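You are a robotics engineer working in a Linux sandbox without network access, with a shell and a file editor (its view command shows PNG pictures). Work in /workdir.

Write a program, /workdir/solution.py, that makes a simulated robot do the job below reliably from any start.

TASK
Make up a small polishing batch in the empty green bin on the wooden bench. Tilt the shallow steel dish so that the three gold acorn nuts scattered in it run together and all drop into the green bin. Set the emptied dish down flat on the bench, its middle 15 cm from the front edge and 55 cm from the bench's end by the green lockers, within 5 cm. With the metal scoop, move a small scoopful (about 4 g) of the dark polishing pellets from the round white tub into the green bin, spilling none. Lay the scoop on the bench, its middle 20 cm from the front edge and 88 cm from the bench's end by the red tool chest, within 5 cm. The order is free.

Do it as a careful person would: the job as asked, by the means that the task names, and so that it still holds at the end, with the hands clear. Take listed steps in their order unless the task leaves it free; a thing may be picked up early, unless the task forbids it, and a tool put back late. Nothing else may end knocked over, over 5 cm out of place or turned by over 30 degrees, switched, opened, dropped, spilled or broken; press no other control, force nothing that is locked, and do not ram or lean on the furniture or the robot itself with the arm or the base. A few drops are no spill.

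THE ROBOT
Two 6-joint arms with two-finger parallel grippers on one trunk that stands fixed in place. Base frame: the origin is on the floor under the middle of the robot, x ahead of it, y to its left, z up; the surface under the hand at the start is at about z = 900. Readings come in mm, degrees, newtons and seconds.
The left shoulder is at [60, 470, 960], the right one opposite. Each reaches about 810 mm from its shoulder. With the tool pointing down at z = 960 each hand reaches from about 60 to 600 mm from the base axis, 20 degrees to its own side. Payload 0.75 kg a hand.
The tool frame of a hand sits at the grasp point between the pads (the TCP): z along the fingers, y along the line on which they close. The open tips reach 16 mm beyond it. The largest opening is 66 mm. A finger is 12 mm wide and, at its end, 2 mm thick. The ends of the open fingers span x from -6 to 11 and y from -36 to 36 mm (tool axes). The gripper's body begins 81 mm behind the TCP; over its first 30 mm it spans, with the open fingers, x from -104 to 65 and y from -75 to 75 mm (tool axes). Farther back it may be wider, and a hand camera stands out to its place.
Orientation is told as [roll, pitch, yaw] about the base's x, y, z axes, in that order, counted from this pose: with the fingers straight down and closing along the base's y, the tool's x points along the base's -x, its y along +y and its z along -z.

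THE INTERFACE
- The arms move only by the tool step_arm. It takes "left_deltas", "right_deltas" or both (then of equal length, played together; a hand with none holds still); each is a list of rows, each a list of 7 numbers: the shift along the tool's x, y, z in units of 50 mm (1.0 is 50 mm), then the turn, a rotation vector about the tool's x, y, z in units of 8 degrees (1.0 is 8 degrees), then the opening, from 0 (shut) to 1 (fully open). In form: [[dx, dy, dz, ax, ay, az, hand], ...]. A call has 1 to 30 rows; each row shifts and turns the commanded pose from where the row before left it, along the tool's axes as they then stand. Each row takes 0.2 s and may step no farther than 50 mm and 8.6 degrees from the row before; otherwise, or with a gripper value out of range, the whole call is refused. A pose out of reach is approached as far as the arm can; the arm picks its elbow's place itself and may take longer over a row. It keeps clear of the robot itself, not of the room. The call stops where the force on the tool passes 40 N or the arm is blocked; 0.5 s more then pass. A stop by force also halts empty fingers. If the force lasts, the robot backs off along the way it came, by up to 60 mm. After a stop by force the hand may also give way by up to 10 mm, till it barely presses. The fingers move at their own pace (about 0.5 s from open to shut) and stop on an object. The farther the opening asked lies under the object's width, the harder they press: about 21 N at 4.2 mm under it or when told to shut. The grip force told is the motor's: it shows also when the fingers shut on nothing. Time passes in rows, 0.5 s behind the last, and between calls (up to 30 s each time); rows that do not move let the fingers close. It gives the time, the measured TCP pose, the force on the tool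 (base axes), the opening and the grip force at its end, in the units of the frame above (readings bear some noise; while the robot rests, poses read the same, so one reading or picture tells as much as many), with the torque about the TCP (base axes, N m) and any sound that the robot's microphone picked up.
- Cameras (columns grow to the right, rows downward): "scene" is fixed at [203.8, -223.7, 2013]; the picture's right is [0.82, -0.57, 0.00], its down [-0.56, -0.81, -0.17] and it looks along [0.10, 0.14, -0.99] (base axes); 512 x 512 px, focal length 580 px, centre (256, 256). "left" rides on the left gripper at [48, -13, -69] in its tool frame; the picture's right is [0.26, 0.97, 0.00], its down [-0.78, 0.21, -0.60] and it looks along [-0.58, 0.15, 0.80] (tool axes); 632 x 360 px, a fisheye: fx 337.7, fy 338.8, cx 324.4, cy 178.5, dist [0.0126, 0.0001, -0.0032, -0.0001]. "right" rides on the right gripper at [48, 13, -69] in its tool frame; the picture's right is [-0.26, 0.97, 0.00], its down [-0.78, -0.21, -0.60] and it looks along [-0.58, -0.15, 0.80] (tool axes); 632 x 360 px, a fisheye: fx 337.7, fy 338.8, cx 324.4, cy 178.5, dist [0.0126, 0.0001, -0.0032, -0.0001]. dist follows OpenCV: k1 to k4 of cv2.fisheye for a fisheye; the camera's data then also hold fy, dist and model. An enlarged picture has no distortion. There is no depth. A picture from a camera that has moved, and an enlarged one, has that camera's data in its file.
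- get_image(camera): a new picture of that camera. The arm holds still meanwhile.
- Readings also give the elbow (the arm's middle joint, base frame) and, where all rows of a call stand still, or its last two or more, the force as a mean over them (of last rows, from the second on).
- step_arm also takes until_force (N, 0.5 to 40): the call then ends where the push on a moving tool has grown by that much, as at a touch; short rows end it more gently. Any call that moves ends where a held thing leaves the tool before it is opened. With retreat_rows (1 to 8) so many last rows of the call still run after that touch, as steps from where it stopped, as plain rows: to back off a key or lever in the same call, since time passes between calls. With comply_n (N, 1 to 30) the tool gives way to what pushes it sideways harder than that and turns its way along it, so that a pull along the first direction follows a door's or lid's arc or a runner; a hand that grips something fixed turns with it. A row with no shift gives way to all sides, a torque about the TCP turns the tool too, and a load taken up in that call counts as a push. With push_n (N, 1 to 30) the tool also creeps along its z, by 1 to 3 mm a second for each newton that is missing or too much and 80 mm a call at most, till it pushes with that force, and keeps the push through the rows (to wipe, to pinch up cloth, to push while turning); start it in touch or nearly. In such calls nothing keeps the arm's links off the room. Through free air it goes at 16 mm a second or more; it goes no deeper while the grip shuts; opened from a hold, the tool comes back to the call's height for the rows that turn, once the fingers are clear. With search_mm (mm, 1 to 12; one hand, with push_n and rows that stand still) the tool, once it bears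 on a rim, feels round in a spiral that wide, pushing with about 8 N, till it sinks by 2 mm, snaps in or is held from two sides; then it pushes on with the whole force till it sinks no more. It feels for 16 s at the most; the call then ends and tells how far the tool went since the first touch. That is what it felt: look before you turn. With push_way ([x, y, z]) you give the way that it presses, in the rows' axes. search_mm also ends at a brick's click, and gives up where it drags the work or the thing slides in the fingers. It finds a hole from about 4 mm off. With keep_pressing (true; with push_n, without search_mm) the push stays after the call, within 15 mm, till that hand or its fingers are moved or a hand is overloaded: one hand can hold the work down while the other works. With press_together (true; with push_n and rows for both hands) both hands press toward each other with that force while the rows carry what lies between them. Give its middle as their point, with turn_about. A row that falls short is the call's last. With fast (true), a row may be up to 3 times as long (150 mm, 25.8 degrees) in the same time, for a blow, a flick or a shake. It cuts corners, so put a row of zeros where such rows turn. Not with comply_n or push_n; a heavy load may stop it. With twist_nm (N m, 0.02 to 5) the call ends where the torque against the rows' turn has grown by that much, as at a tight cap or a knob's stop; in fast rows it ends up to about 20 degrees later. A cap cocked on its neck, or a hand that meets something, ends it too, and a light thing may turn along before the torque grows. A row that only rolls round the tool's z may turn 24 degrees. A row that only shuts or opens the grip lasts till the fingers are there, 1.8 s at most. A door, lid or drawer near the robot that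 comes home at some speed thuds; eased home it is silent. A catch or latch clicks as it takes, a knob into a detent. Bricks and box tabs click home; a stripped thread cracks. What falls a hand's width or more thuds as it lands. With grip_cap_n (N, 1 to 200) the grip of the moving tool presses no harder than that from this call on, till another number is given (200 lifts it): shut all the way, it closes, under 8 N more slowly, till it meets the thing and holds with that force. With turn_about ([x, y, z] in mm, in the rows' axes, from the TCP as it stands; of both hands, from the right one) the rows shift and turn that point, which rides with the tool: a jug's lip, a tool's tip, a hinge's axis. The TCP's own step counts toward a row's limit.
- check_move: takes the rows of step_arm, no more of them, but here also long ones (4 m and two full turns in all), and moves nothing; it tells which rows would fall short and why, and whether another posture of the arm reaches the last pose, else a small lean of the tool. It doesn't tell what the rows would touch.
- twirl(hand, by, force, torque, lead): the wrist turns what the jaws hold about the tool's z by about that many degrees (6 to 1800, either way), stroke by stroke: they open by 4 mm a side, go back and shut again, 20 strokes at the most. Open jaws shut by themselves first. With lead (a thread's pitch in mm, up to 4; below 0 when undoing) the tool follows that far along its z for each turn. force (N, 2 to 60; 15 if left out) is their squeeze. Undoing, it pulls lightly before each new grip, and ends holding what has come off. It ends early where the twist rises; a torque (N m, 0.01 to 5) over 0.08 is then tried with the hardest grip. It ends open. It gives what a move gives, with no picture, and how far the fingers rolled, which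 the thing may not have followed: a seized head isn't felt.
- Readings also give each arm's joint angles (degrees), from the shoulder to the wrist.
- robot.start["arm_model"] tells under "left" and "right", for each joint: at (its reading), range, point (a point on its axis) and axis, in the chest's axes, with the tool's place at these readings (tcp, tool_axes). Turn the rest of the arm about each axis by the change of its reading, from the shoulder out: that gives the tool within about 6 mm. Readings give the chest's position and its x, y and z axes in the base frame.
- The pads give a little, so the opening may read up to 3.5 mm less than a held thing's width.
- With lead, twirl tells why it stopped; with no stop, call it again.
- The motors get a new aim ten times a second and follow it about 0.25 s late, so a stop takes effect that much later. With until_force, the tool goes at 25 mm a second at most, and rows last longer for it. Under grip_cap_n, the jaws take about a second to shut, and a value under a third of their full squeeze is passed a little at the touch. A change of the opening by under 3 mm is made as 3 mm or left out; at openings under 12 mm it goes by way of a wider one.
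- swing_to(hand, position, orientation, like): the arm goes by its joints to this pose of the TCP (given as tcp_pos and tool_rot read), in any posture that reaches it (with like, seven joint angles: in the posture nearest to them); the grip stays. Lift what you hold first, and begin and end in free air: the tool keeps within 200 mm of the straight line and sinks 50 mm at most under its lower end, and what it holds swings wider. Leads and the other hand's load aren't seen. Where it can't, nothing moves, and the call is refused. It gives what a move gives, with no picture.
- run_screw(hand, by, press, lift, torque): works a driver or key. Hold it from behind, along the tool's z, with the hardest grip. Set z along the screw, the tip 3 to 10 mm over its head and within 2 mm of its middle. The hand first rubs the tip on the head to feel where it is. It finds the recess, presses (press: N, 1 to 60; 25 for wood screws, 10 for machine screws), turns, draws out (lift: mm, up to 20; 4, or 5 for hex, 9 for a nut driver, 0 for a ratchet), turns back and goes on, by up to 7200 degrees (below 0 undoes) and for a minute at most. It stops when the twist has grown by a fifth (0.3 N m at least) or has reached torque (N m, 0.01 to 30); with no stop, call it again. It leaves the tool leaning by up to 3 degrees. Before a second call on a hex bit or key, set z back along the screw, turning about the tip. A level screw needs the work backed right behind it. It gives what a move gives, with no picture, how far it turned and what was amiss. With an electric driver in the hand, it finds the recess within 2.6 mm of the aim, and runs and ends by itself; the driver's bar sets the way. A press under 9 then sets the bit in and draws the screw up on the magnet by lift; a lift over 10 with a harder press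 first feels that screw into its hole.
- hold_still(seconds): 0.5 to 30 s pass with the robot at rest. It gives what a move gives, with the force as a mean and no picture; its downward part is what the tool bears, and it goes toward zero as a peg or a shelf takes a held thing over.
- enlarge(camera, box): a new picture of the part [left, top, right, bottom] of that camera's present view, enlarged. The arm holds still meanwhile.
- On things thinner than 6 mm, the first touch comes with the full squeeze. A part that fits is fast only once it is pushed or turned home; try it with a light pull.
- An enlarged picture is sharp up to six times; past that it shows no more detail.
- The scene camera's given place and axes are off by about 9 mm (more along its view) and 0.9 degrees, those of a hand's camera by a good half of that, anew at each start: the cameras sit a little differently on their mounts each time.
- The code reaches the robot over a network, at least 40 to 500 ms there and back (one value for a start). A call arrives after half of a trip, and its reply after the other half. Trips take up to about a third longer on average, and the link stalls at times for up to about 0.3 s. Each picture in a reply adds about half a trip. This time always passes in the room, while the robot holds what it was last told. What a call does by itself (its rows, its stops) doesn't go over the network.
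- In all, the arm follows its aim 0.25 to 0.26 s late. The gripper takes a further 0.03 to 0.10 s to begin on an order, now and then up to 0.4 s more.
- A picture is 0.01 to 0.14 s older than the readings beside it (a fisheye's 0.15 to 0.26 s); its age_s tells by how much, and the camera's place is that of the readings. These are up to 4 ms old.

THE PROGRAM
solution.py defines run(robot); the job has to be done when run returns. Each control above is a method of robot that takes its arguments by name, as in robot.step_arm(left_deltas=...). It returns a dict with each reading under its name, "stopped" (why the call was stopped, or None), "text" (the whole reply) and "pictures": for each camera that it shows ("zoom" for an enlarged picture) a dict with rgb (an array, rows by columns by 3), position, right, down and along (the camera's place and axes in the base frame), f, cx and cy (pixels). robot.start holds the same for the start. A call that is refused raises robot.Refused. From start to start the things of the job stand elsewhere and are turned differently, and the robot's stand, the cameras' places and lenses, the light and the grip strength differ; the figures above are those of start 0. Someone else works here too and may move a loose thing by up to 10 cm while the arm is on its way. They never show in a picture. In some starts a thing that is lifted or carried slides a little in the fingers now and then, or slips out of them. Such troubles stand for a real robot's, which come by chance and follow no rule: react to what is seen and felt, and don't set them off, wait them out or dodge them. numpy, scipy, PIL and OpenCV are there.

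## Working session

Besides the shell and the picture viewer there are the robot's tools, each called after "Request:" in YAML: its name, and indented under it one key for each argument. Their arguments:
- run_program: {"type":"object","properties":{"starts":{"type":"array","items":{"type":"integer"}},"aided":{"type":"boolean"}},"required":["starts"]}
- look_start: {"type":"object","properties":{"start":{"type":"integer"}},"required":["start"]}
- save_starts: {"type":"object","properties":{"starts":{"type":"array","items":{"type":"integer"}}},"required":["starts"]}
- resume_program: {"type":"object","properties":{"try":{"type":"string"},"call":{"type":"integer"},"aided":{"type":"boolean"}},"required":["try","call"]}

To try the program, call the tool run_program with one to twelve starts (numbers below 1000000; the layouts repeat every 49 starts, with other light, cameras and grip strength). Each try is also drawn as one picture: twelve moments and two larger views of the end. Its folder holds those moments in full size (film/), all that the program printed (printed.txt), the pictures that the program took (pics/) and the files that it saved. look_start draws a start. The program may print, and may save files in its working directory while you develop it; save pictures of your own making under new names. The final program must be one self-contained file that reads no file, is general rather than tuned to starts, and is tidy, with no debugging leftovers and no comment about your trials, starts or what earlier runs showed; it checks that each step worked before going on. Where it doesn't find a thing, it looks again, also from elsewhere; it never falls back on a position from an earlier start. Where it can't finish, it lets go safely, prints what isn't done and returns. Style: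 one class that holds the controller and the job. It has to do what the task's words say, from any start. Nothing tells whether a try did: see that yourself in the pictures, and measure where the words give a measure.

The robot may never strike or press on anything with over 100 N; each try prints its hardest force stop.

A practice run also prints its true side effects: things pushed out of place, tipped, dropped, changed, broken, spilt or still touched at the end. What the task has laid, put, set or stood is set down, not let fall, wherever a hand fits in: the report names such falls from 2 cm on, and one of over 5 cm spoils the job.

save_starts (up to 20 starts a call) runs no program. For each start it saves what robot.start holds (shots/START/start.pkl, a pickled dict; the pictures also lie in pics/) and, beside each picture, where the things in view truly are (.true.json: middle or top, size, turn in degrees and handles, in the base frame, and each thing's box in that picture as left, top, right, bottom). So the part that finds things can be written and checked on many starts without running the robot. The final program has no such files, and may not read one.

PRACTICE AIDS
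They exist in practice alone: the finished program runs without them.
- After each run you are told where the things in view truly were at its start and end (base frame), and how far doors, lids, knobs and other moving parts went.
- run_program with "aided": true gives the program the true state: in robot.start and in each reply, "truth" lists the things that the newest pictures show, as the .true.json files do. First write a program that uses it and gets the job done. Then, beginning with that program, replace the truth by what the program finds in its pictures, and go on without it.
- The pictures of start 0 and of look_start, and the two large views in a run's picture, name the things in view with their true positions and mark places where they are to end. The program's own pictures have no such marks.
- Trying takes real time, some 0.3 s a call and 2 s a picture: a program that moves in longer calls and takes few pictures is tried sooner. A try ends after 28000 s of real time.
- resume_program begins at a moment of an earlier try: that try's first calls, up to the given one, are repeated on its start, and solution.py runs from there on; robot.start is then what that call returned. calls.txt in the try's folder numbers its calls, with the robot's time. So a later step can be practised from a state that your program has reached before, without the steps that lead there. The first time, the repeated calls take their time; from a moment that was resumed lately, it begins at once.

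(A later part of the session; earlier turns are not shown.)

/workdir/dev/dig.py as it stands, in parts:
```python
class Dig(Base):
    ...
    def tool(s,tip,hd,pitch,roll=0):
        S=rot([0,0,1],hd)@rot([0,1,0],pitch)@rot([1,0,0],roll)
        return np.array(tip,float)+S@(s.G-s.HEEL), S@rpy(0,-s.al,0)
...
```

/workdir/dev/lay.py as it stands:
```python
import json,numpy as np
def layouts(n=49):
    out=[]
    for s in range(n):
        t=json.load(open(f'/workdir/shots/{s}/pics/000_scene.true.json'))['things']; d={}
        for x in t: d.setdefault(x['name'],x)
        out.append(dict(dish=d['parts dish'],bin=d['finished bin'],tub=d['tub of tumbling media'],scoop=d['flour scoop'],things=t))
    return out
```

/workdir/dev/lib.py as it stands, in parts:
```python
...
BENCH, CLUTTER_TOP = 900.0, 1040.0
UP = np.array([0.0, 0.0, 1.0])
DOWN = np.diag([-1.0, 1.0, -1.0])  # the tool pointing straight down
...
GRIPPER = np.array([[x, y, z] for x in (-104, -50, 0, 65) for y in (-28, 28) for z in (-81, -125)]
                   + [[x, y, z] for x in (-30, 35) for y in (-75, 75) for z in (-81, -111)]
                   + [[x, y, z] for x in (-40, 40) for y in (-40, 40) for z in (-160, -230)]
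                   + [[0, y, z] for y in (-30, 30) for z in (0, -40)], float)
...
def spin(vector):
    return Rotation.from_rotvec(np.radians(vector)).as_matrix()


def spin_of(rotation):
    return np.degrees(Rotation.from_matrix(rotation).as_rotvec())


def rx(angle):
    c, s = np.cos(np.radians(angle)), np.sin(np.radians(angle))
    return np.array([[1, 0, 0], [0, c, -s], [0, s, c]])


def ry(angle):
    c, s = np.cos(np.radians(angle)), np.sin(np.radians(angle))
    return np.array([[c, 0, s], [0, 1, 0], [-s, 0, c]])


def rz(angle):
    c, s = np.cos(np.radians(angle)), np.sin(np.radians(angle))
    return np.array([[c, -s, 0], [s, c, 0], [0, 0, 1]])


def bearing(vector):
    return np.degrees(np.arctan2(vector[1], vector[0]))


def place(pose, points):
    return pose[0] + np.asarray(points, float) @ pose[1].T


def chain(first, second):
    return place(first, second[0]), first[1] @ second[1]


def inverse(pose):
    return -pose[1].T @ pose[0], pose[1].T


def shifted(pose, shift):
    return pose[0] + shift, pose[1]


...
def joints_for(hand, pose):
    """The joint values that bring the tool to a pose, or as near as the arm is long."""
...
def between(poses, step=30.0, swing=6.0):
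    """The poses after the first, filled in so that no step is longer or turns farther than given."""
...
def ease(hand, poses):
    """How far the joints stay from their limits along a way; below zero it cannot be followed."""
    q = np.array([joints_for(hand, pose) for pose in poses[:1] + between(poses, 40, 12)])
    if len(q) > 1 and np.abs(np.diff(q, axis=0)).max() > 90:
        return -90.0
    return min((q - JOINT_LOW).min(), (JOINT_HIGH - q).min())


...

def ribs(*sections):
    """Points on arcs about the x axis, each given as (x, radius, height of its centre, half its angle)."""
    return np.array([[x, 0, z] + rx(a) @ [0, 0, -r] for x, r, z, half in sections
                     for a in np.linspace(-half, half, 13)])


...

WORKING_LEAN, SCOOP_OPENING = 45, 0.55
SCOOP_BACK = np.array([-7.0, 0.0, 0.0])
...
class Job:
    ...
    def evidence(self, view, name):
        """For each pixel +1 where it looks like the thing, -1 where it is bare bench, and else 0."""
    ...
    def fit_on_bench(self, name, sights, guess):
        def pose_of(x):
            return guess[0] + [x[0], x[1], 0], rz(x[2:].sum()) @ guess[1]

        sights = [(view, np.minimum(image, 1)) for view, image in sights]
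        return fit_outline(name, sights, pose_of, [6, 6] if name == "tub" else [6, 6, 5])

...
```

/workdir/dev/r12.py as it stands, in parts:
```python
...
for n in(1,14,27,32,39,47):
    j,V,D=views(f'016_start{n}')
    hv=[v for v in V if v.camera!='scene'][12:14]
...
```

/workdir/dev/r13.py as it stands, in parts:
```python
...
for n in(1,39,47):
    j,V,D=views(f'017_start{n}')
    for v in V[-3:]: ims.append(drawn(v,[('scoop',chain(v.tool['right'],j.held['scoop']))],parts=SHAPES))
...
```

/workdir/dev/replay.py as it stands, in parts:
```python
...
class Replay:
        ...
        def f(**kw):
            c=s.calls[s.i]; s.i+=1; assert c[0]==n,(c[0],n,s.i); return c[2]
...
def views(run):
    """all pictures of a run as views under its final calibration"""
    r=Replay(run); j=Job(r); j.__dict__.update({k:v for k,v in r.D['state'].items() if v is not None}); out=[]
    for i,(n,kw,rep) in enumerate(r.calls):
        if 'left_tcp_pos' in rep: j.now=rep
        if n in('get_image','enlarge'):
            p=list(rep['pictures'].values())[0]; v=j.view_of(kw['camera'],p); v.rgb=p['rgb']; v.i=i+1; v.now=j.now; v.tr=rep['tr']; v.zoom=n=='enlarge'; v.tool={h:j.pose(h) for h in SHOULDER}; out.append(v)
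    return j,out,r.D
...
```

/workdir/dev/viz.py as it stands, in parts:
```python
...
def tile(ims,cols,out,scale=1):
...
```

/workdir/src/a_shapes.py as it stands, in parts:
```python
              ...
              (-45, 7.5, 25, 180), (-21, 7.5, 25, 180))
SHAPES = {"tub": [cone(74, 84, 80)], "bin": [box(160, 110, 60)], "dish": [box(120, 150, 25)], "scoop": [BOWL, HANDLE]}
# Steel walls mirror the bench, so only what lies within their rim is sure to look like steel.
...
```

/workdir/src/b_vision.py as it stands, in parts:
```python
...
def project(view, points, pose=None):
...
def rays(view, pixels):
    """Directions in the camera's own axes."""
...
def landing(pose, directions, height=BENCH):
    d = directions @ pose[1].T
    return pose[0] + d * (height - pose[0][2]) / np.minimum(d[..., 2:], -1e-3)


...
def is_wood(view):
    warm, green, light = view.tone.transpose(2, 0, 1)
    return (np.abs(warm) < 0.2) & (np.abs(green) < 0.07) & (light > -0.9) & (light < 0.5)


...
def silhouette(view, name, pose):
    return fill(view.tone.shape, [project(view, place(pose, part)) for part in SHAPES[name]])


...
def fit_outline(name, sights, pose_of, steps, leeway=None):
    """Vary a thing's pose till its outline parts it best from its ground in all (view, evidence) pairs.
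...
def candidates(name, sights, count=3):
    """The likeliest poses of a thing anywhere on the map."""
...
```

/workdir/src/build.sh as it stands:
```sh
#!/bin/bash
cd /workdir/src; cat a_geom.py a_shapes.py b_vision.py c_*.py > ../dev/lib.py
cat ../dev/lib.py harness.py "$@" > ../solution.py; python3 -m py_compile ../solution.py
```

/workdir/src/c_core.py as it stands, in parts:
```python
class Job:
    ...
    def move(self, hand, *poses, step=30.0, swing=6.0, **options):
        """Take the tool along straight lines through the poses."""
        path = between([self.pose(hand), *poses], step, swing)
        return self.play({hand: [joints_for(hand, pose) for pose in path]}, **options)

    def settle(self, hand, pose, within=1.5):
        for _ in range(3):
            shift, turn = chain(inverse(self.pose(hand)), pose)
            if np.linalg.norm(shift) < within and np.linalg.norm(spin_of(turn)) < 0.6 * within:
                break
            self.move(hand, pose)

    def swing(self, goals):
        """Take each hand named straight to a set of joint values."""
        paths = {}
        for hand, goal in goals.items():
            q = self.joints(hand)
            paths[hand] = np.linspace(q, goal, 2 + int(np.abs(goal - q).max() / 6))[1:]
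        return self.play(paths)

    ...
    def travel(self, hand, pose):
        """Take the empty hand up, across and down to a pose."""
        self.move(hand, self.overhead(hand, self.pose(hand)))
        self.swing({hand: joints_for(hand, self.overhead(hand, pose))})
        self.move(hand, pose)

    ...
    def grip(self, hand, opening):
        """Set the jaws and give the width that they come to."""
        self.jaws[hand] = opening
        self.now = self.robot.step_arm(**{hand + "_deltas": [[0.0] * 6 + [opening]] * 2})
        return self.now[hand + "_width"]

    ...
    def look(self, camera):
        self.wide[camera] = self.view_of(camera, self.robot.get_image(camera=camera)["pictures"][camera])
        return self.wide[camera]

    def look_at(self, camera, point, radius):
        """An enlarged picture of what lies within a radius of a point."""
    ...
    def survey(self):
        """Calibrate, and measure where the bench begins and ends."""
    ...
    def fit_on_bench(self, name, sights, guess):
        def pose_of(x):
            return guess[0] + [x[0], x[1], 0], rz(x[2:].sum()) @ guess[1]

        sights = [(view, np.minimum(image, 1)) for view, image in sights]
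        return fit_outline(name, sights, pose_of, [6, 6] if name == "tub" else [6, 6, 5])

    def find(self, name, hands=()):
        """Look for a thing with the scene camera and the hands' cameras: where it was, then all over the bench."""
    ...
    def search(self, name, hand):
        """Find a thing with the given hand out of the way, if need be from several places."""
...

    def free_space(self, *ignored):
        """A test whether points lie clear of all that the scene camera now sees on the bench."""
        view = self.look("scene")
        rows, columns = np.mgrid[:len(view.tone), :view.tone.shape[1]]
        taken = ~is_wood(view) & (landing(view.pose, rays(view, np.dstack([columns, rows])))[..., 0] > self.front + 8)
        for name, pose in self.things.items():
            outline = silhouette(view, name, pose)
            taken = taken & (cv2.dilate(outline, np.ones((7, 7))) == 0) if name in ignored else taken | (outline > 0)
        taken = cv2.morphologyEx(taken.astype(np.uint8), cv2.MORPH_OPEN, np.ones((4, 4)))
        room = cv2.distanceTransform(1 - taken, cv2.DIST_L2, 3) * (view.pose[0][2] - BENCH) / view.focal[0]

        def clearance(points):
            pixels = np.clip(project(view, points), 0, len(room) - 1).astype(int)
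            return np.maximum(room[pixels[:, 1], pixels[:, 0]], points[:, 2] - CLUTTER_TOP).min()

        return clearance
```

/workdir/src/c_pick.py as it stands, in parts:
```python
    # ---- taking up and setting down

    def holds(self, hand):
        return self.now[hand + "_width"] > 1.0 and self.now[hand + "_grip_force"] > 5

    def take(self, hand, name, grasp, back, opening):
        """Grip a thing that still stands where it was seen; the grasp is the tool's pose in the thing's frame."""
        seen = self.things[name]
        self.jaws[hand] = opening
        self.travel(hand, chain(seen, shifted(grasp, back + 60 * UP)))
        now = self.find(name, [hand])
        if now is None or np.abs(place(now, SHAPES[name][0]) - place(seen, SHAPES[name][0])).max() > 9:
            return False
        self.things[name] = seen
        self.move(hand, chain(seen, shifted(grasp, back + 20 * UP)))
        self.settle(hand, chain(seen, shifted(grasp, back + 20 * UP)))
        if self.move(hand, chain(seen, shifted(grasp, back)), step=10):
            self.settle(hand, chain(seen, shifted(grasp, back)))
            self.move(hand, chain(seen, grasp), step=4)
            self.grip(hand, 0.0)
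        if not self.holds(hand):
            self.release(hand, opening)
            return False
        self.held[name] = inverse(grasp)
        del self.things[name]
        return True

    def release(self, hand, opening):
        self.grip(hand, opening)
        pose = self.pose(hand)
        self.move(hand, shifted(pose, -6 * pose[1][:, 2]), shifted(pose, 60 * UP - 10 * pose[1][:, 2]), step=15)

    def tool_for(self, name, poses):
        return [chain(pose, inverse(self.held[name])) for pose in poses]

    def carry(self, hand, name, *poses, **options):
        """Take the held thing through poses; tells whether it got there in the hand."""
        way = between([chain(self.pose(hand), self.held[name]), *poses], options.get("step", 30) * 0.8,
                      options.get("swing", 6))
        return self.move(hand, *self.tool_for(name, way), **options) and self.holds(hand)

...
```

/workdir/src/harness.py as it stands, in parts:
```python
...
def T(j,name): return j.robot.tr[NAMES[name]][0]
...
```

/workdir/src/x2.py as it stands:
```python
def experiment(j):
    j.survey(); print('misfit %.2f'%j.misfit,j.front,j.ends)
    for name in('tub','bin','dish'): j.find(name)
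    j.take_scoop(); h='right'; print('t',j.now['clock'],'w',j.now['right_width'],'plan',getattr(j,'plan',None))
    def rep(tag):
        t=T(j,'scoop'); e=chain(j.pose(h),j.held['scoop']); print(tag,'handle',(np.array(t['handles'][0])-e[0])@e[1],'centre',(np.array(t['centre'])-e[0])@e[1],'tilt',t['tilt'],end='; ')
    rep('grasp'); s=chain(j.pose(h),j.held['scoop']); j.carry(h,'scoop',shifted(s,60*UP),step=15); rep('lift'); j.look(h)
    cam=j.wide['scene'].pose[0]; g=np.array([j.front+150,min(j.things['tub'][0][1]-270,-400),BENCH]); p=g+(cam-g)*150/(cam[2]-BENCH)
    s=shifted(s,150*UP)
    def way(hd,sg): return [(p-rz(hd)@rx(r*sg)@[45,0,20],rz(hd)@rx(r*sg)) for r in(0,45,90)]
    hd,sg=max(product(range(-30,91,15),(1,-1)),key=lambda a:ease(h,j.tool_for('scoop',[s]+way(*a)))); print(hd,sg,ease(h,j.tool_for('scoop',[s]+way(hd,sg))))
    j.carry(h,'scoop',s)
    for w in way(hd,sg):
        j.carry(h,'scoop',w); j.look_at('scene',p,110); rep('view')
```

View /workdir/dev/m.png

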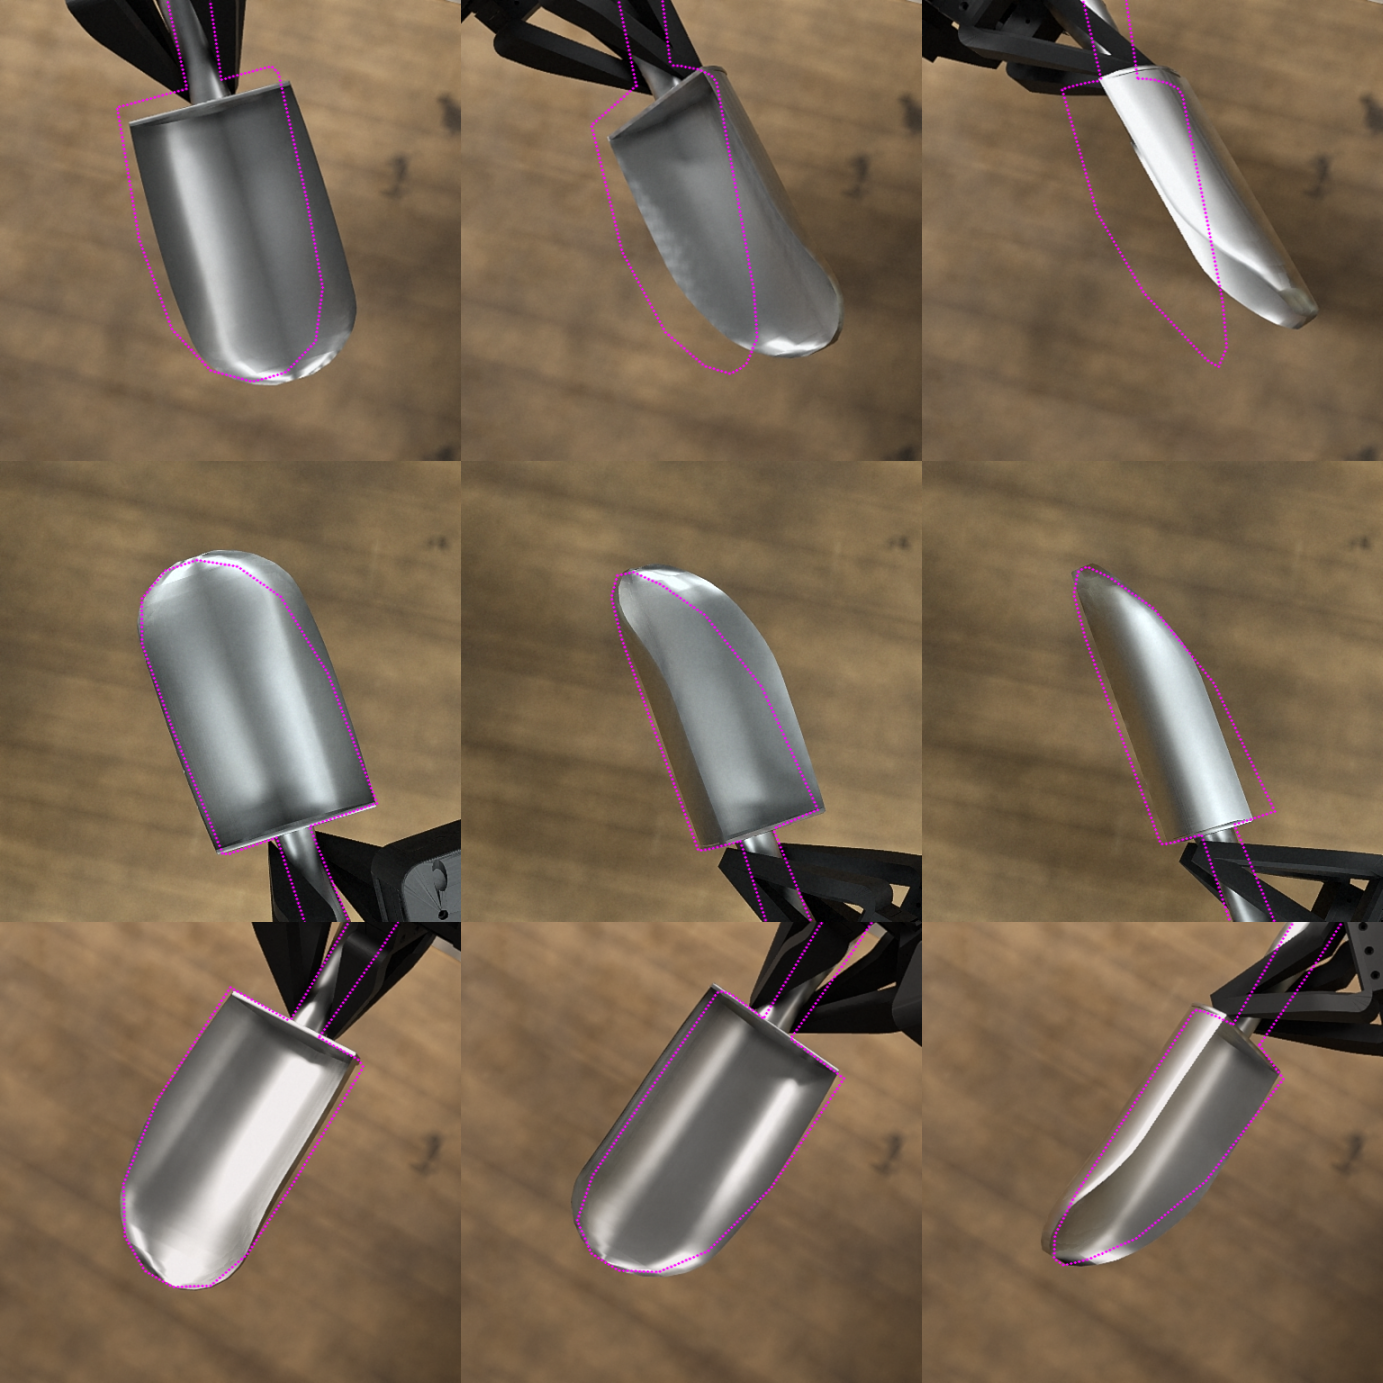

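View /workdir/dev/m2.png

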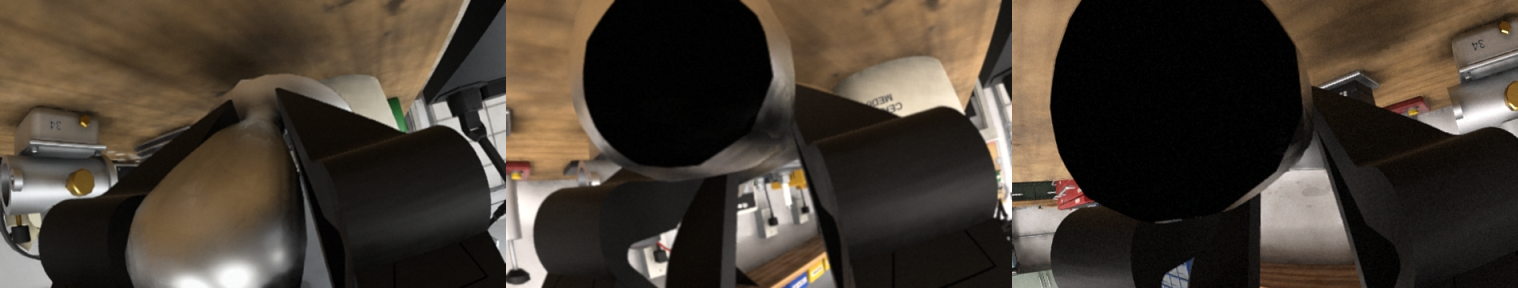

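```bash
cd /workdir/dev; cat > f1.py <<'EOF'
from replay import *
from scipy.interpolate import PchipInterpolator as P
from scipy.spatial import cKDTree
data=[]
for n in(1,39,47):
    j,V,D=views(f'017_start{n}'); j.things={}; j.front=0
    for k,v in enumerate(V[-3:]):
        pose=chain(v.tool['right'],j.held['scoop'])
        g=(np.array([-36,0,21.5]),np.eye(3))
        extra={1:(np.array([3,0,-2.]),ry(17)),39:(np.array([5,0,0.]),np.eye(3)),47:(np.zeros(3),rx(20))}[n]
        pose=chain(chain(chain(pose,g),extra),inverse(g))
        data.append([v,j.evidence(v,'scoop'),pose,('hand',n)])
for n in(1,14,27,32,39,47):
    j,V,D=views(f'016_start{n}'); j.things={}
    v=[v for v in V if v.i==36][0]; S=[(v,j.evidence(v,'scoop'))]
    data.append([v,S[0][1],max((j.fit_on_bench('scoop',S,g) for g in candidates('scoop',S)),key=lambda f:f[1]-3*f[2])[0],('bench',n)])
for d in data:
    v,e,pose,_=d; m=cv2.morphologyEx((e>0).astype(np.uint8),cv2.MORPH_OPEN,np.ones((3,3)))
    cs=cv2.findContours(m,cv2.RETR_EXTERNAL,cv2.CHAIN_APPROX_NONE)[0]; c=project(v,place(pose,[40,0,20]))
    c=max(cs,key=lambda q:cv2.pointPolygonTest(q,tuple(map(float,c)),True))[::5,0].astype(float)
    a,b=project(v,place(pose,[[-14,0,25],[100,0,25]])); d.append(c[(c-a)@(b-a)>-0.0] if d[3][0]=='hand' else c)
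X=np.array([-21,20,50,70,85,97,105,109.])
x0=np.r_[[34,35,37,37,34,28,18,5],[36,38,39,35,28,20,12,8],[0,0,0,0,0,1,3,6],[109.5,-21],[2,6.5,8.5,8.5,6,5.5]].astype(float)
def shape(x):
    X[-1]=x[24]; X[0]=x[25]
    t=np.r_[np.linspace(X[0],90,45),np.linspace(91,X[-1],20)]; w,h,b=(P(X,x[8*k:8*k+8])(t) for k in range(3))
    rim=np.vstack([np.c_[t,w,h],np.c_[t,-w,h][::-1]]); d=np.maximum(h-b,.3); R=(w*w+d*d)/(2*d); half=np.arctan2(w,R-d)
    a=half[::4,None]*np.linspace(-1,1,11); body=np.stack([t[::4,None]+0*a,R[::4,None]*np.sin(a),(b+R)[::4,None]-R[::4,None]*np.cos(a)],-1).reshape(-1,3)
    hd=ribs(*[(xx,r,25,180) for xx,r in zip((-109.5,-105,-95,-75,-45,-21),x[26:32])])
    return rim,np.vstack([body,rim]),hd
def dist(c,poly):
    a=poly; d=np.roll(poly,-1,0)-a; t=np.clip(((c[:,None]-a)*d).sum(-1)/((d*d).sum(-1)+1e-9),0,1)
    return np.linalg.norm(c[:,None]-a-t[...,None]*d,axis=-1).min(1)
def hull(u): return u[cv2.convexHull(u.astype(np.float32),returnPoints=False)[:,0]]
def poses(y):
    out=[]
    for k,d in enumerate(data):
        if d[3][0]=='hand': i=(1,39,47).index(d[3][1]); z=y[6*i:6*i+6]; e=y[18+3*k:21+3*k]; p=chain(d[2],(z[:3],spin(z[3:]))); out.append((p[0]+[e[0],e[1],0],rz(e[2])@p[1]))
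        else: e=y[18+3*k:21+3*k]; out.append((d[2][0]+[e[0],e[1],0],rz(e[2])@d[2][1]))
    return out
def res(p):
    rim,body,hd=shape(p[:32]); r=[]
    for d,pose in zip(data,poses(p[32:])):
        v=d[0]; s=v.focal[0]/np.linalg.norm(pose[0]-v.pose[0]); pr=lambda q:project(v,place(pose,q))
        e=np.minimum(dist(d[4],pr(rim)),dist(d[4],hull(pr(body)))+.3*s)
        if d[3][0]=='bench': e=np.minimum(e,dist(d[4],hull(pr(hd))))
        r.append(e/s)
    pri=np.r_[np.ones(16)*4,[.1,.3,.3,.5,1,2,3,3],[1,1],np.ones(6)*2,[4,4,4,4,4,4]*3,[2,2,1]*9,[4,4,3]*6]
    return np.r_[np.concatenate(r),(p-p0)/pri*.7]
p0=np.r_[x0,np.zeros(18+45)]
p=least_squares(res,p0,loss='soft_l1',f_scale=1.5,diff_step=None,x_scale=1,max_nfev=25).x
p=least_squares(res,p,loss='cauchy',f_scale=.7,max_nfev=20).x
print(X,p[:8],p[8:16],p[16:24],p[24:32],p[32:50],np.median(np.abs(res(p))),sep='\n')
rim,body,hd=shape(p[:32]); ims=[]
for d,pose in zip(data,poses(p[32:])):
    v=d[0]; im=v.rgb.copy()
    for q,c in((project(v,place(pose,rim)),(255,0,255)),(hull(project(v,place(pose,body))),(0,255,255)),(hull(project(v,place(pose,hd))),(0,255,255))): cv2.polylines(im,[np.round(q*8).astype(np.int32)],True,c,1,cv2.LINE_AA,3)
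    ims.append(im)
tile(ims[:9]+ims[12:],4,'m.png',.7)
EOF
time python3 f1.py
```

```text
[-23.5  20.   50.   70.   85.   97.  105.  109.8]
[36.4 35.4 38.4 37.1 35.5 29.1 19.6  6.6]
[31.9 30.6 32.  27.6 22.1 16.  12.   2.8]
[3.3 2.7 2.4 1.7 2.4 0.6 0.3 4.8]
[109.8 -23.5   3.8   8.2   9.7   9.    6.    5.6]
[-1.7 -0.6  3.  -9.2  0.  -1.5 -2.5 -2.1  7.1 -7.8  3.  -6.9 -1.3 -4.  -0.2 -8.9  0.6  1.4]
0.5537162845722361
real	1m55.896s
user	1m55.705s
sys	0m0.837s
```

View /workdir/dev/m.png

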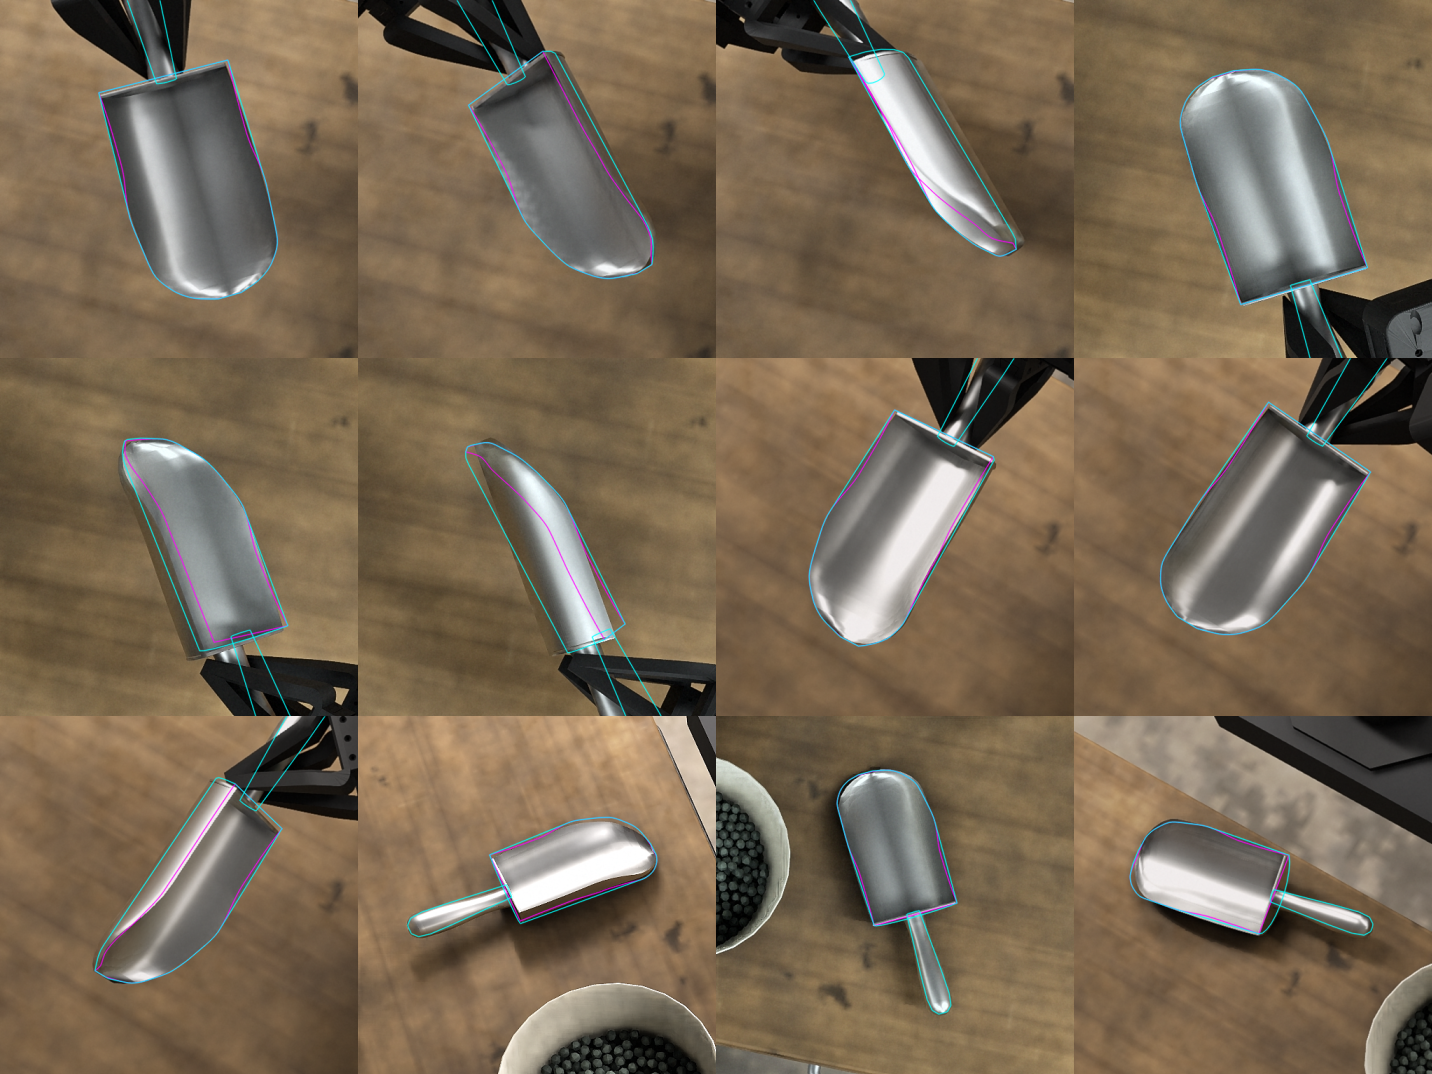

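```bash
cd /workdir/src; python3 - <<'EOF'
p='a_shapes.py'; s=open(p).read()
a=s.index('BOWL = '); b=s.index('SHAPES = ')
s=s[:a]+'''BOWL = ribs((-23, 36.5, 36.5, 90), (55, 37.3, 37.3, 90), (70, 37.3, 37.3, 80), (85, 37.3, 37.3, 68),
            (97, 37.3, 37.3, 51), (105, 37.3, 38.5, 32), (109.5, 37.3, 40, 10))
HANDLE = ribs((-109.5, 3, 25, 180), (-105, 7.5, 25, 180), (-95, 9.3, 25, 180), (-75, 8.7, 25, 180),
              (-45, 6.7, 25, 180), (-23, 6, 25, 180))
'''+s[b:]
open(p,'w').write(s)
EOF
./build.sh x2.py; cd ../dev; cat > r14.py <<'EOF'
from replay import *
ims=[]
for n,k in((39,-1),(1,-1),(47,-1)):
    j,V,D=views(f'017_start{n}'); v=V[k]
    g=cv2.cvtColor(v.rgb,cv2.COLOR_RGB2LAB); g[...,0]=cv2.createCLAHE(4,(4,4)).apply(g[...,0]); im=cv2.cvtColor(g,cv2.COLOR_LAB2RGB)
    pose=chain(v.tool['right'],j.held['scoop']); c=project(v,place(pose,[35,0,15])); a,b=project(v,place(pose,[[0,0,20],[100,0,20]])); s=np.linalg.norm(b-a)/100
    M=cv2.getRotationMatrix2D(tuple(c),bearing(b-a)-(17 if n==1 else 0),6/s); M[:,2]+=np.array([600,230])-c
    ims.append(cv2.warpAffine(im,M,(1200,460),flags=cv2.INTER_CUBIC))
    print(n,pose[1].T@(v.pose[0]-pose[0])/np.linalg.norm(v.pose[0]-pose[0])*100)
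tile(ims,1,'m.png',.9)
EOF
python3 r14.py
```

```text
39 [  2.7  95.7 -29. ]
1 [ 35.2  90.3 -24.6]
47 [ 12.5 -92.9  34.9]
```

View /workdir/dev/m.png

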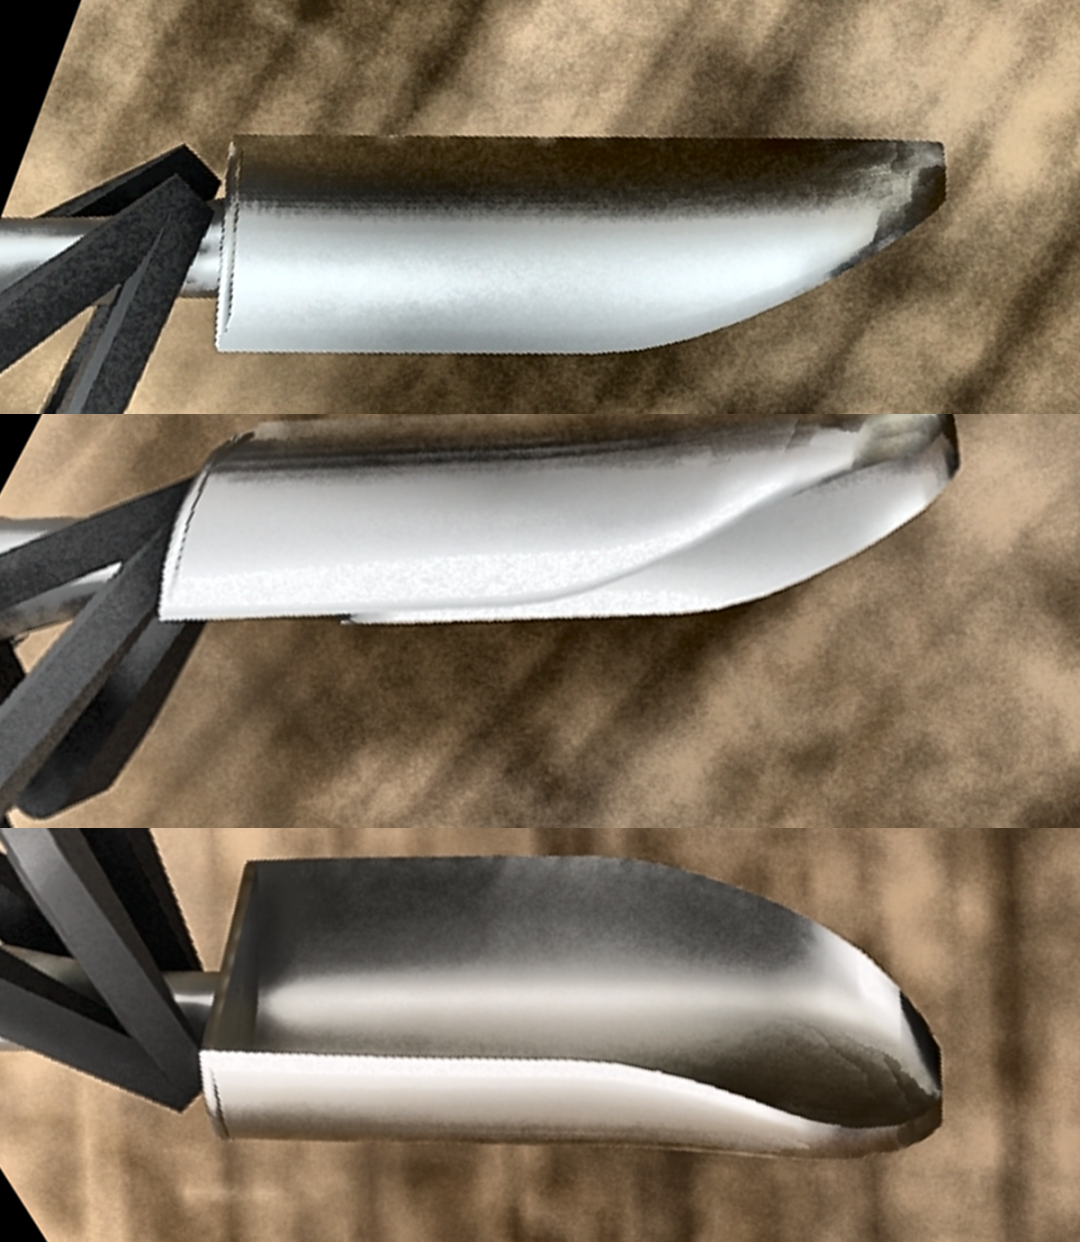

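```bash
cd /workdir/src; python3 - <<'EOF'
p='a_shapes.py'; s=open(p).read()
a=s.index('def ribs'); b=s.index('SHAPES = ')
s=s[:a]+'''def trough(*sections):
    """Points on arcs across the x axis, each given as (x, half the width, height of its ends)."""
    across = np.linspace(-1, 1, 13)
    return np.array([[x, width * np.sin(1.3 * a) / np.sin(1.3), 2 + (height - 2) * (1 - np.cos(1.3 * a)) / 0.73]
                     for x, width, height in sections for a in across])


def rod(height, *sections):
    return np.array([[x, 0, height] + rx(a) @ [0, 0, r] for x, r in sections for a in range(0, 360, 30)])


# The things as convex parts; each has its origin on the bench under its middle, the scoop its nose at +x.
BOWL = trough((-23, 36, 33), (53, 37.5, 33), (70, 37, 28), (85, 35, 22), (97, 29, 16), (105, 20, 10), (109.5, 7, 4))
HANDLE = rod(25, (-109.5, 3), (-105, 7.5), (-95, 9.3), (-75, 8.7), (-45, 6.7), (-23, 6))
'''+s[b:]
a=s.index('WORKING_LEAN')
s=s[:a]+'''NOSE, SCOOP_AXIS = np.array([109.0, 0.0, 0.0]), np.array([0.0, 0.0, 37.0])
SCOOP_OPENING = 0.35


def scoop_grasp(side, turn):
    """The tool pinching the bowl's flat back wall beside the handle, where the scoop cannot droop."""
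    return np.array([-22.0, side * 18.0, 33.0]), rz(turn) @ DOWN


def scoop_at(nose, heading, pitch, roll=0):
    """The scoop's pose with its nose at a place; a positive pitch has the nose down."""
    rotation = rz(heading) @ ry(pitch) @ rx(roll)
    return nose - rotation @ NOSE, rotation


'''
open(p,'w').write(s)
EOF
./build.sh x2.py; cd ../dev; cat > p1.py <<'EOF'
from lib import *
from lay import layouts
L=layouts(); H=np.arange(-180,180,15)
def tools(ps,g): return [chain(p,g) for p in ps]
def dig(c,h,roll=0): return [scoop_at(c+rz(h)@[a,0,z],h,p,roll) for a,z,p in((0,1000,45),(0,906,45),(60,906,27),(65,935,15),(65,990,-15))]
def dump(b,h,r): return [scoop_at(b+[0,0,z],h,p,rr) for z,p,rr in((1030,-15,r*.7),(990,10,r),(950,60,r))]
for name in('pick','dig','dump'):
  for turn in(90,-90):
    if name=='pick':
        print(name,turn,sorted(round(ease('right',[chain((np.array([*l['scoop']['centre'][:2],z]),rz(l['scoop']['yaw']+180)),scoop_grasp(1,turn)) for z in(960,900)])) for l in L)); continue
    for r in((0,) if name=='dig' else(-60,-45,-30,0,30,45,60)):
        E=np.array([[ease('right',tools(dig(np.array([*l['tub']['centre'][:2],0]),h) if name=='dig' else dump(np.array([*l['bin']['centre'][:2],0]),h,r),scoop_grasp(1,turn))) for h in H] for l in L[::2]])
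        print(name,turn,r,{int(h):(int(e),int(m)) for h,e,m in zip(H,E.min(0),np.median(E,0)) if m>5})
print(np.array([l['tub']['centre'][:2] for l in L]).min(0),np.array([l['tub']['centre'][:2] for l in L]).max(0),np.array([l['bin']['centre'][:2] for l in L]).min(0),np.array([l['bin']['centre'][:2] for l in L]).max(0))
EOF
python3 p1.py
```

```text
pick 90 [-3, -2, 1, 3, 4, 11, 13, 14, 15, 21, 27, 27, 27, 28, 31, 34, 36, 36, 37, 37, 39, 40, 41, 42, 42, 42, 42, 43, 43, 43, 43, 43, 44, 44, 44, 44, 45, 45, 46, 46, 46, 46, 46, 46, 47, 47, 48, 48, 48]
pick -90 [-8, -8, -6, -2, 9, 12, 12, 24, 30, 30, 30, 30, 33, 36, 36, 36, 36, 37, 37, 39, 42, 42, 42, 44, 44, 44, 45, 45, 45, 46, 46, 46, 46, 46, 46, 46, 46, 46, 46, 47, 47, 47, 47, 47, 47, 47, 48, 48, 48]
dig 90 0 {-60: (1, 18), -45: (1, 10)}
dig -90 0 {120: (-3, 10), 135: (1, 23), 150: (1, 22), 165: (1, 10)}
dump 90 -60 {90: (1, 21), 105: (14, 18), 120: (-90, 5)}
dump 90 -45 {105: (-1, 14)}
dump 90 -30 {}
dump 90 0 {}
dump 90 30 {}
dump 90 45 {-30: (1, 23), -15: (1, 26), 0: (1, 18)}
dump 90 60 {-15: (0, 11), 0: (3, 19), 15: (1, 20)}
dump -90 -60 {90: (1, 21), 105: (14, 20), 120: (2, 9)}
dump -90 -45 {105: (1, 23), 120: (15, 26), 135: (15, 19), 150: (1, 14)}
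dump -90 -30 {120: (1, 19), 135: (1, 30)}
dump -90 0 {}
dump -90 30 {}
dump -90 45 {}
dump -90 60 {0: (0, 18), 15: (1, 17)}
[ 297. -210.] [485. -77.] [299. -39.] [493. 103.]
```

```bash
cd /workdir/src; python3 - <<'EOF'
p='a_shapes.py'; s=open(p).read()
a=s.index('def scoop_grasp'); b=s.index('def scoop_at')
s=s[:a]+'''def scoop_grasp(side, lean, turn):
    """The tool pinching the bowl's flat back wall beside the handle, where the scoop cannot droop."""
    return np.array([-22.0, side * (18 + 0.2 * lean), 33 - 0.15 * lean]), rx(-side * lean) @ rz(turn) @ DOWN


'''+s[b:]
open(p,'w').write(s)

p='c_core.py'; s=open(p).read()
a=s.index('    def free_space')
s=s[:a]+'''    def map_clutter(self):
        """Note how far each pixel of the scene camera lies from anything on the bench that is not of the job."""
        view = self.look("scene")
        rows, columns = np.mgrid[:len(view.tone), :view.tone.shape[1]]
        taken = ~is_wood(view) & (landing(view.pose, rays(view, np.dstack([columns, rows])))[..., 0] > self.front + 8)
        for name, pose in self.things.items():
            taken &= cv2.dilate(silhouette(view, name, pose), np.ones((7, 7))) == 0
        taken = cv2.morphologyEx(taken.astype(np.uint8), cv2.MORPH_OPEN, np.ones((4, 4)))
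        self.clutter = view, cv2.distanceTransform(1 - taken, cv2.DIST_L2, 3) * (view.pose[0][2] - BENCH) / view.focal[0]

    def clearance(self, points, *ignored):
        view, room = self.clutter
        pixels = np.clip(project(view, points), 0, len(room) - 1).astype(int)
        gaps = [np.maximum(room[pixels[:, 1], pixels[:, 0]], points[:, 2] - CLUTTER_TOP)]
        for name in set(self.things) - set(ignored):
            x, y, z = np.abs(place(inverse(self.things[name]), points)).T
            length, width, height = SHAPES[name][0].max(0)
            across = np.hypot(x, y) - length if name == "tub" else np.maximum(x - length, y - width)
            gaps.append(np.maximum(across, z - height))
        return np.min(gaps)
'''
s=s.replace('''        def pose_of(x):
            return guess[0] + [x[0], x[1], 0], rz(x[2:].sum()) @ guess[1]

        sights = [(view, np.minimum(image, 1)) for view, image in sights]
        return fit_outline(name, sights, pose_of, [6, 6] if name == "tub" else [6, 6, 5])
''','''        """Fit a thing's place and heading, and how far the scoop lies rolled on its round bottom."""
        def pose_of(x):
            dx, dy, turn, roll = np.pad(x, (0, 4 - len(x)))
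            rotation = rz(bearing(guess[1][:, 0]) + turn) @ rx(roll)
            return np.append(place(guess, SCOOP_AXIS)[:2] + [dx, dy], BENCH + SCOOP_AXIS[2]) - rotation @ SCOOP_AXIS, rotation

        sights = [(view, np.minimum(image, 1)) for view, image in sights]
        count = {"tub": 2, "scoop": 4}.get(name, 3)
        return fit_outline(name, sights, pose_of, [6, 6, 5, 15][:count], np.array([200, 200, 200, 30])[:count])
''')
open(p,'w').write(s)

open('c_pick.py','w').write('''
    # ---- taking up and setting down

    def holds(self, hand):
        return self.now[hand + "_width"] > 1.0 and self.now[hand + "_grip_force"] > 5

    def merit(self, hand, name, grasp, way, *ignored):
        """The smallest margin of the joints, the gripper and the held thing along the thing's way."""
        tool = [chain(pose, grasp) for pose in way]
        body = np.vstack(SHAPES[name])[::5]
        gaps = [self.clearance(np.vstack([place(pose, GRIPPER) for pose in tool]), name) - 8,
                self.clearance(np.vstack([place(pose, body) for pose in way]), name, *ignored)]
        return min(ease(hand, tool), 2 * min(gaps))

    def take(self, hand, name, grasp, opening):
        """Grip a thing that still stands where it was seen; the grasp is the tool's pose in the thing's frame."""
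        seen = self.things[name]
        self.jaws[hand] = opening
        self.travel(hand, chain(seen, shifted(grasp, 60 * UP)))
        now = self.find(name, [hand])
        if now is None or np.abs(place(now, SHAPES[name][0]) - place(seen, SHAPES[name][0]))[:, :2].max() > 9:
            return False
        self.things[name] = seen
        self.move(hand, chain(seen, shifted(grasp, 28 * UP)))
        self.settle(hand, chain(seen, shifted(grasp, 28 * UP)))
        if self.move(hand, chain(seen, grasp), step=8):
            self.settle(hand, chain(seen, grasp))
            self.grip(hand, 0.0)
        if not self.holds(hand):
            self.release(hand, opening)
            return False
        self.held[name] = inverse(grasp)
        del self.things[name]
        return True

    def release(self, hand, opening):
        self.grip(hand, opening)
        pose = self.pose(hand)
        self.move(hand, shifted(pose, -6 * pose[1][:, 2]), shifted(pose, 60 * UP - 10 * pose[1][:, 2]), step=15)

    def tool_for(self, name, poses):
        return [chain(pose, inverse(self.held[name])) for pose in poses]

    def carry(self, hand, name, *poses, **options):
        """Take the held thing through poses; tells whether it got there in the hand."""
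        way = between([chain(self.pose(hand), self.held[name]), *poses], options.get("step", 30) * 0.8,
                      options.get("swing", 6))
        return self.move(hand, *self.tool_for(name, way), **options) and self.holds(hand)

    def set_down(self, hand, name, pose, opening):
        """Lower the held thing from just above a pose till the bench bears it, and let go."""
        if self.carry(hand, name, shifted(pose, 14 * UP), step=15):
            self.carry(hand, name, shifted(pose, -1 * UP), step=5, until_force=10)
        self.release(hand, opening)
        self.things[name] = pose

    # ---- the scoop

    def dig_way(self, heading, stroke):
        middle = self.things["tub"][0]
        return [scoop_at(middle + rz(heading) @ [along, 0, height], heading, pitch) for along, height, pitch in stroke]

    def plan_dig(self, grasp):
        stroke = [(0, 100, 45), (0, 6, 45), (60, 6, 27), (65, 35, 15), (65, 90, -10)]
        return max((self.merit("right", "scoop", grasp, self.dig_way(heading, stroke), "tub"), heading)
                   for heading in range(-180, 180, 10))

    def take_scoop(self):
        for _ in range(6):
            scoop = self.search("scoop", "right")
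            grasps = [scoop_grasp(*choice) for choice in product((1, -1), (0, 20), (90, -90))]
            scores = [min(self.merit("right", "scoop", grasp, [shifted(scoop, 60 * UP), scoop]) + 10,
                          self.plan_dig(grasp)[0]) for grasp in grasps]
            self.plan = np.round(scores)
            if self.take("right", "scoop", grasps[np.argmax(scores)], SCOOP_OPENING):
                return
        raise RuntimeError("the scoop could not be taken up")

''')
open('x3.py','w').write('''def rep(j,tag):
    t=T(j,'scoop'); e=chain(j.pose('right'),j.held['scoop']); print(tag,(np.array(t['handles'][0])-e[0])@e[1],(np.array(t['centre'])-e[0])@e[1],t['tilt'],round(np.degrees(np.arccos(e[1][2,2]))),end='; ')
def experiment(j):
    j.survey()
    for name in('tub','bin','dish','scoop'): j.find(name)
    j.map_clutter(); s=j.things['scoop']; print('roll',spin_of(rz(-bearing(s[1][:,0]))@s[1]))
    j.take_scoop(); h='right'; print('t',j.now['clock'],'w',j.now['right_width'],'plan',j.plan)
    rep(j,'grasp'); j.look(h); s=chain(j.pose(h),j.held['scoop']); j.carry(h,'scoop',shifted(s,60*UP),step=15); rep(j,'lift'); j.look(h); j.look_at('scene',s[0]+60*UP,130)
    j.carry(h,'scoop',shifted(s,130*UP)); m,hd=j.plan_dig(inverse(j.held['scoop'])); print('dig',m,hd,'calls',len(j.robot.calls))
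    j.swing({h:joints_for(h,j.tool_for('scoop',j.dig_way(hd,[(0,120,45)]))[0])}); rep(j,'over'); j.look(h); j.look_at('scene',j.things['tub'][0]+100*UP,150)
''')
EOF
./build.sh x3.py; cd ../dev; cat > r15.py <<'EOF'
from replay import *
import time
for run,ii in(('017_start47',None),('017_start32',None)):
    j,V,D=views(run); j.things={}
    last=None
    for v in V:
        if v.camera=='scene' and v.zoom and v.i>34 and 'flour scoop' in v.tr and v.tool['right'][0][2]>1150:
            t=v.tr['flour scoop'][0]
            if t['centre']==last: continue
            last=t['centre']; t0=time.time()
            p,c,d=j.fit_on_bench('scoop',[(v,j.evidence(v,'scoop'))],(np.array([*t['centre'][:2],900.]),rz(t['yaw']+180)))
            print(v.i,t['centre'],t['handles'],t['yaw'],t['tilt'],'|',place(p,[-65,0,25]),round(bearing(-p[1][:,0])),spin_of(rz(-bearing(p[1][:,0]))@p[1])[0].round(),round(c,2),round(d,2),round(time.time()-t0,1))
EOF
python3 r15.py
```

```text
36 [332.0, -429.0, 921.0] [[319.0, -365.0, 925.0]] 101.0 0 | [ 319.6 -365.2  925. ] 101 0.0 0.0 0.0 0.1
61 [473.0, -506.0, 921.0] [[440.0, -449.0, 925.0]] 119.0 0 | [ 441.9 -453.   925.2] 120 -12.0 0.93 0.0 0.2
85 [470.0, -516.0, 921.0] [[412.0, -486.0, 925.0]] 150.0 21 | [ 414.1 -489.3  925.3] 151 13.0 0.94 0.0 0.2
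36 [390.0, -374.0, 921.0] [[455.0, -367.0, 925.0]] 5.0 0 | [ 454.8 -368.3  925. ] 5 0.0 0.0 0.0 0.1
60 [388.0, -481.0, 921.0] [[389.0, -547.0, 925.0]] -90.0 0 | [ 395.3 -543.1  925.1] -90 -8.0 0.99 0.01 0.1
72 [341.0, -511.0, 921.0] [[330.0, -576.0, 925.0]] -101.0 21 | [ 337.3 -571.5  925.2] -101 10.0 0.98 0.01 0.2
```

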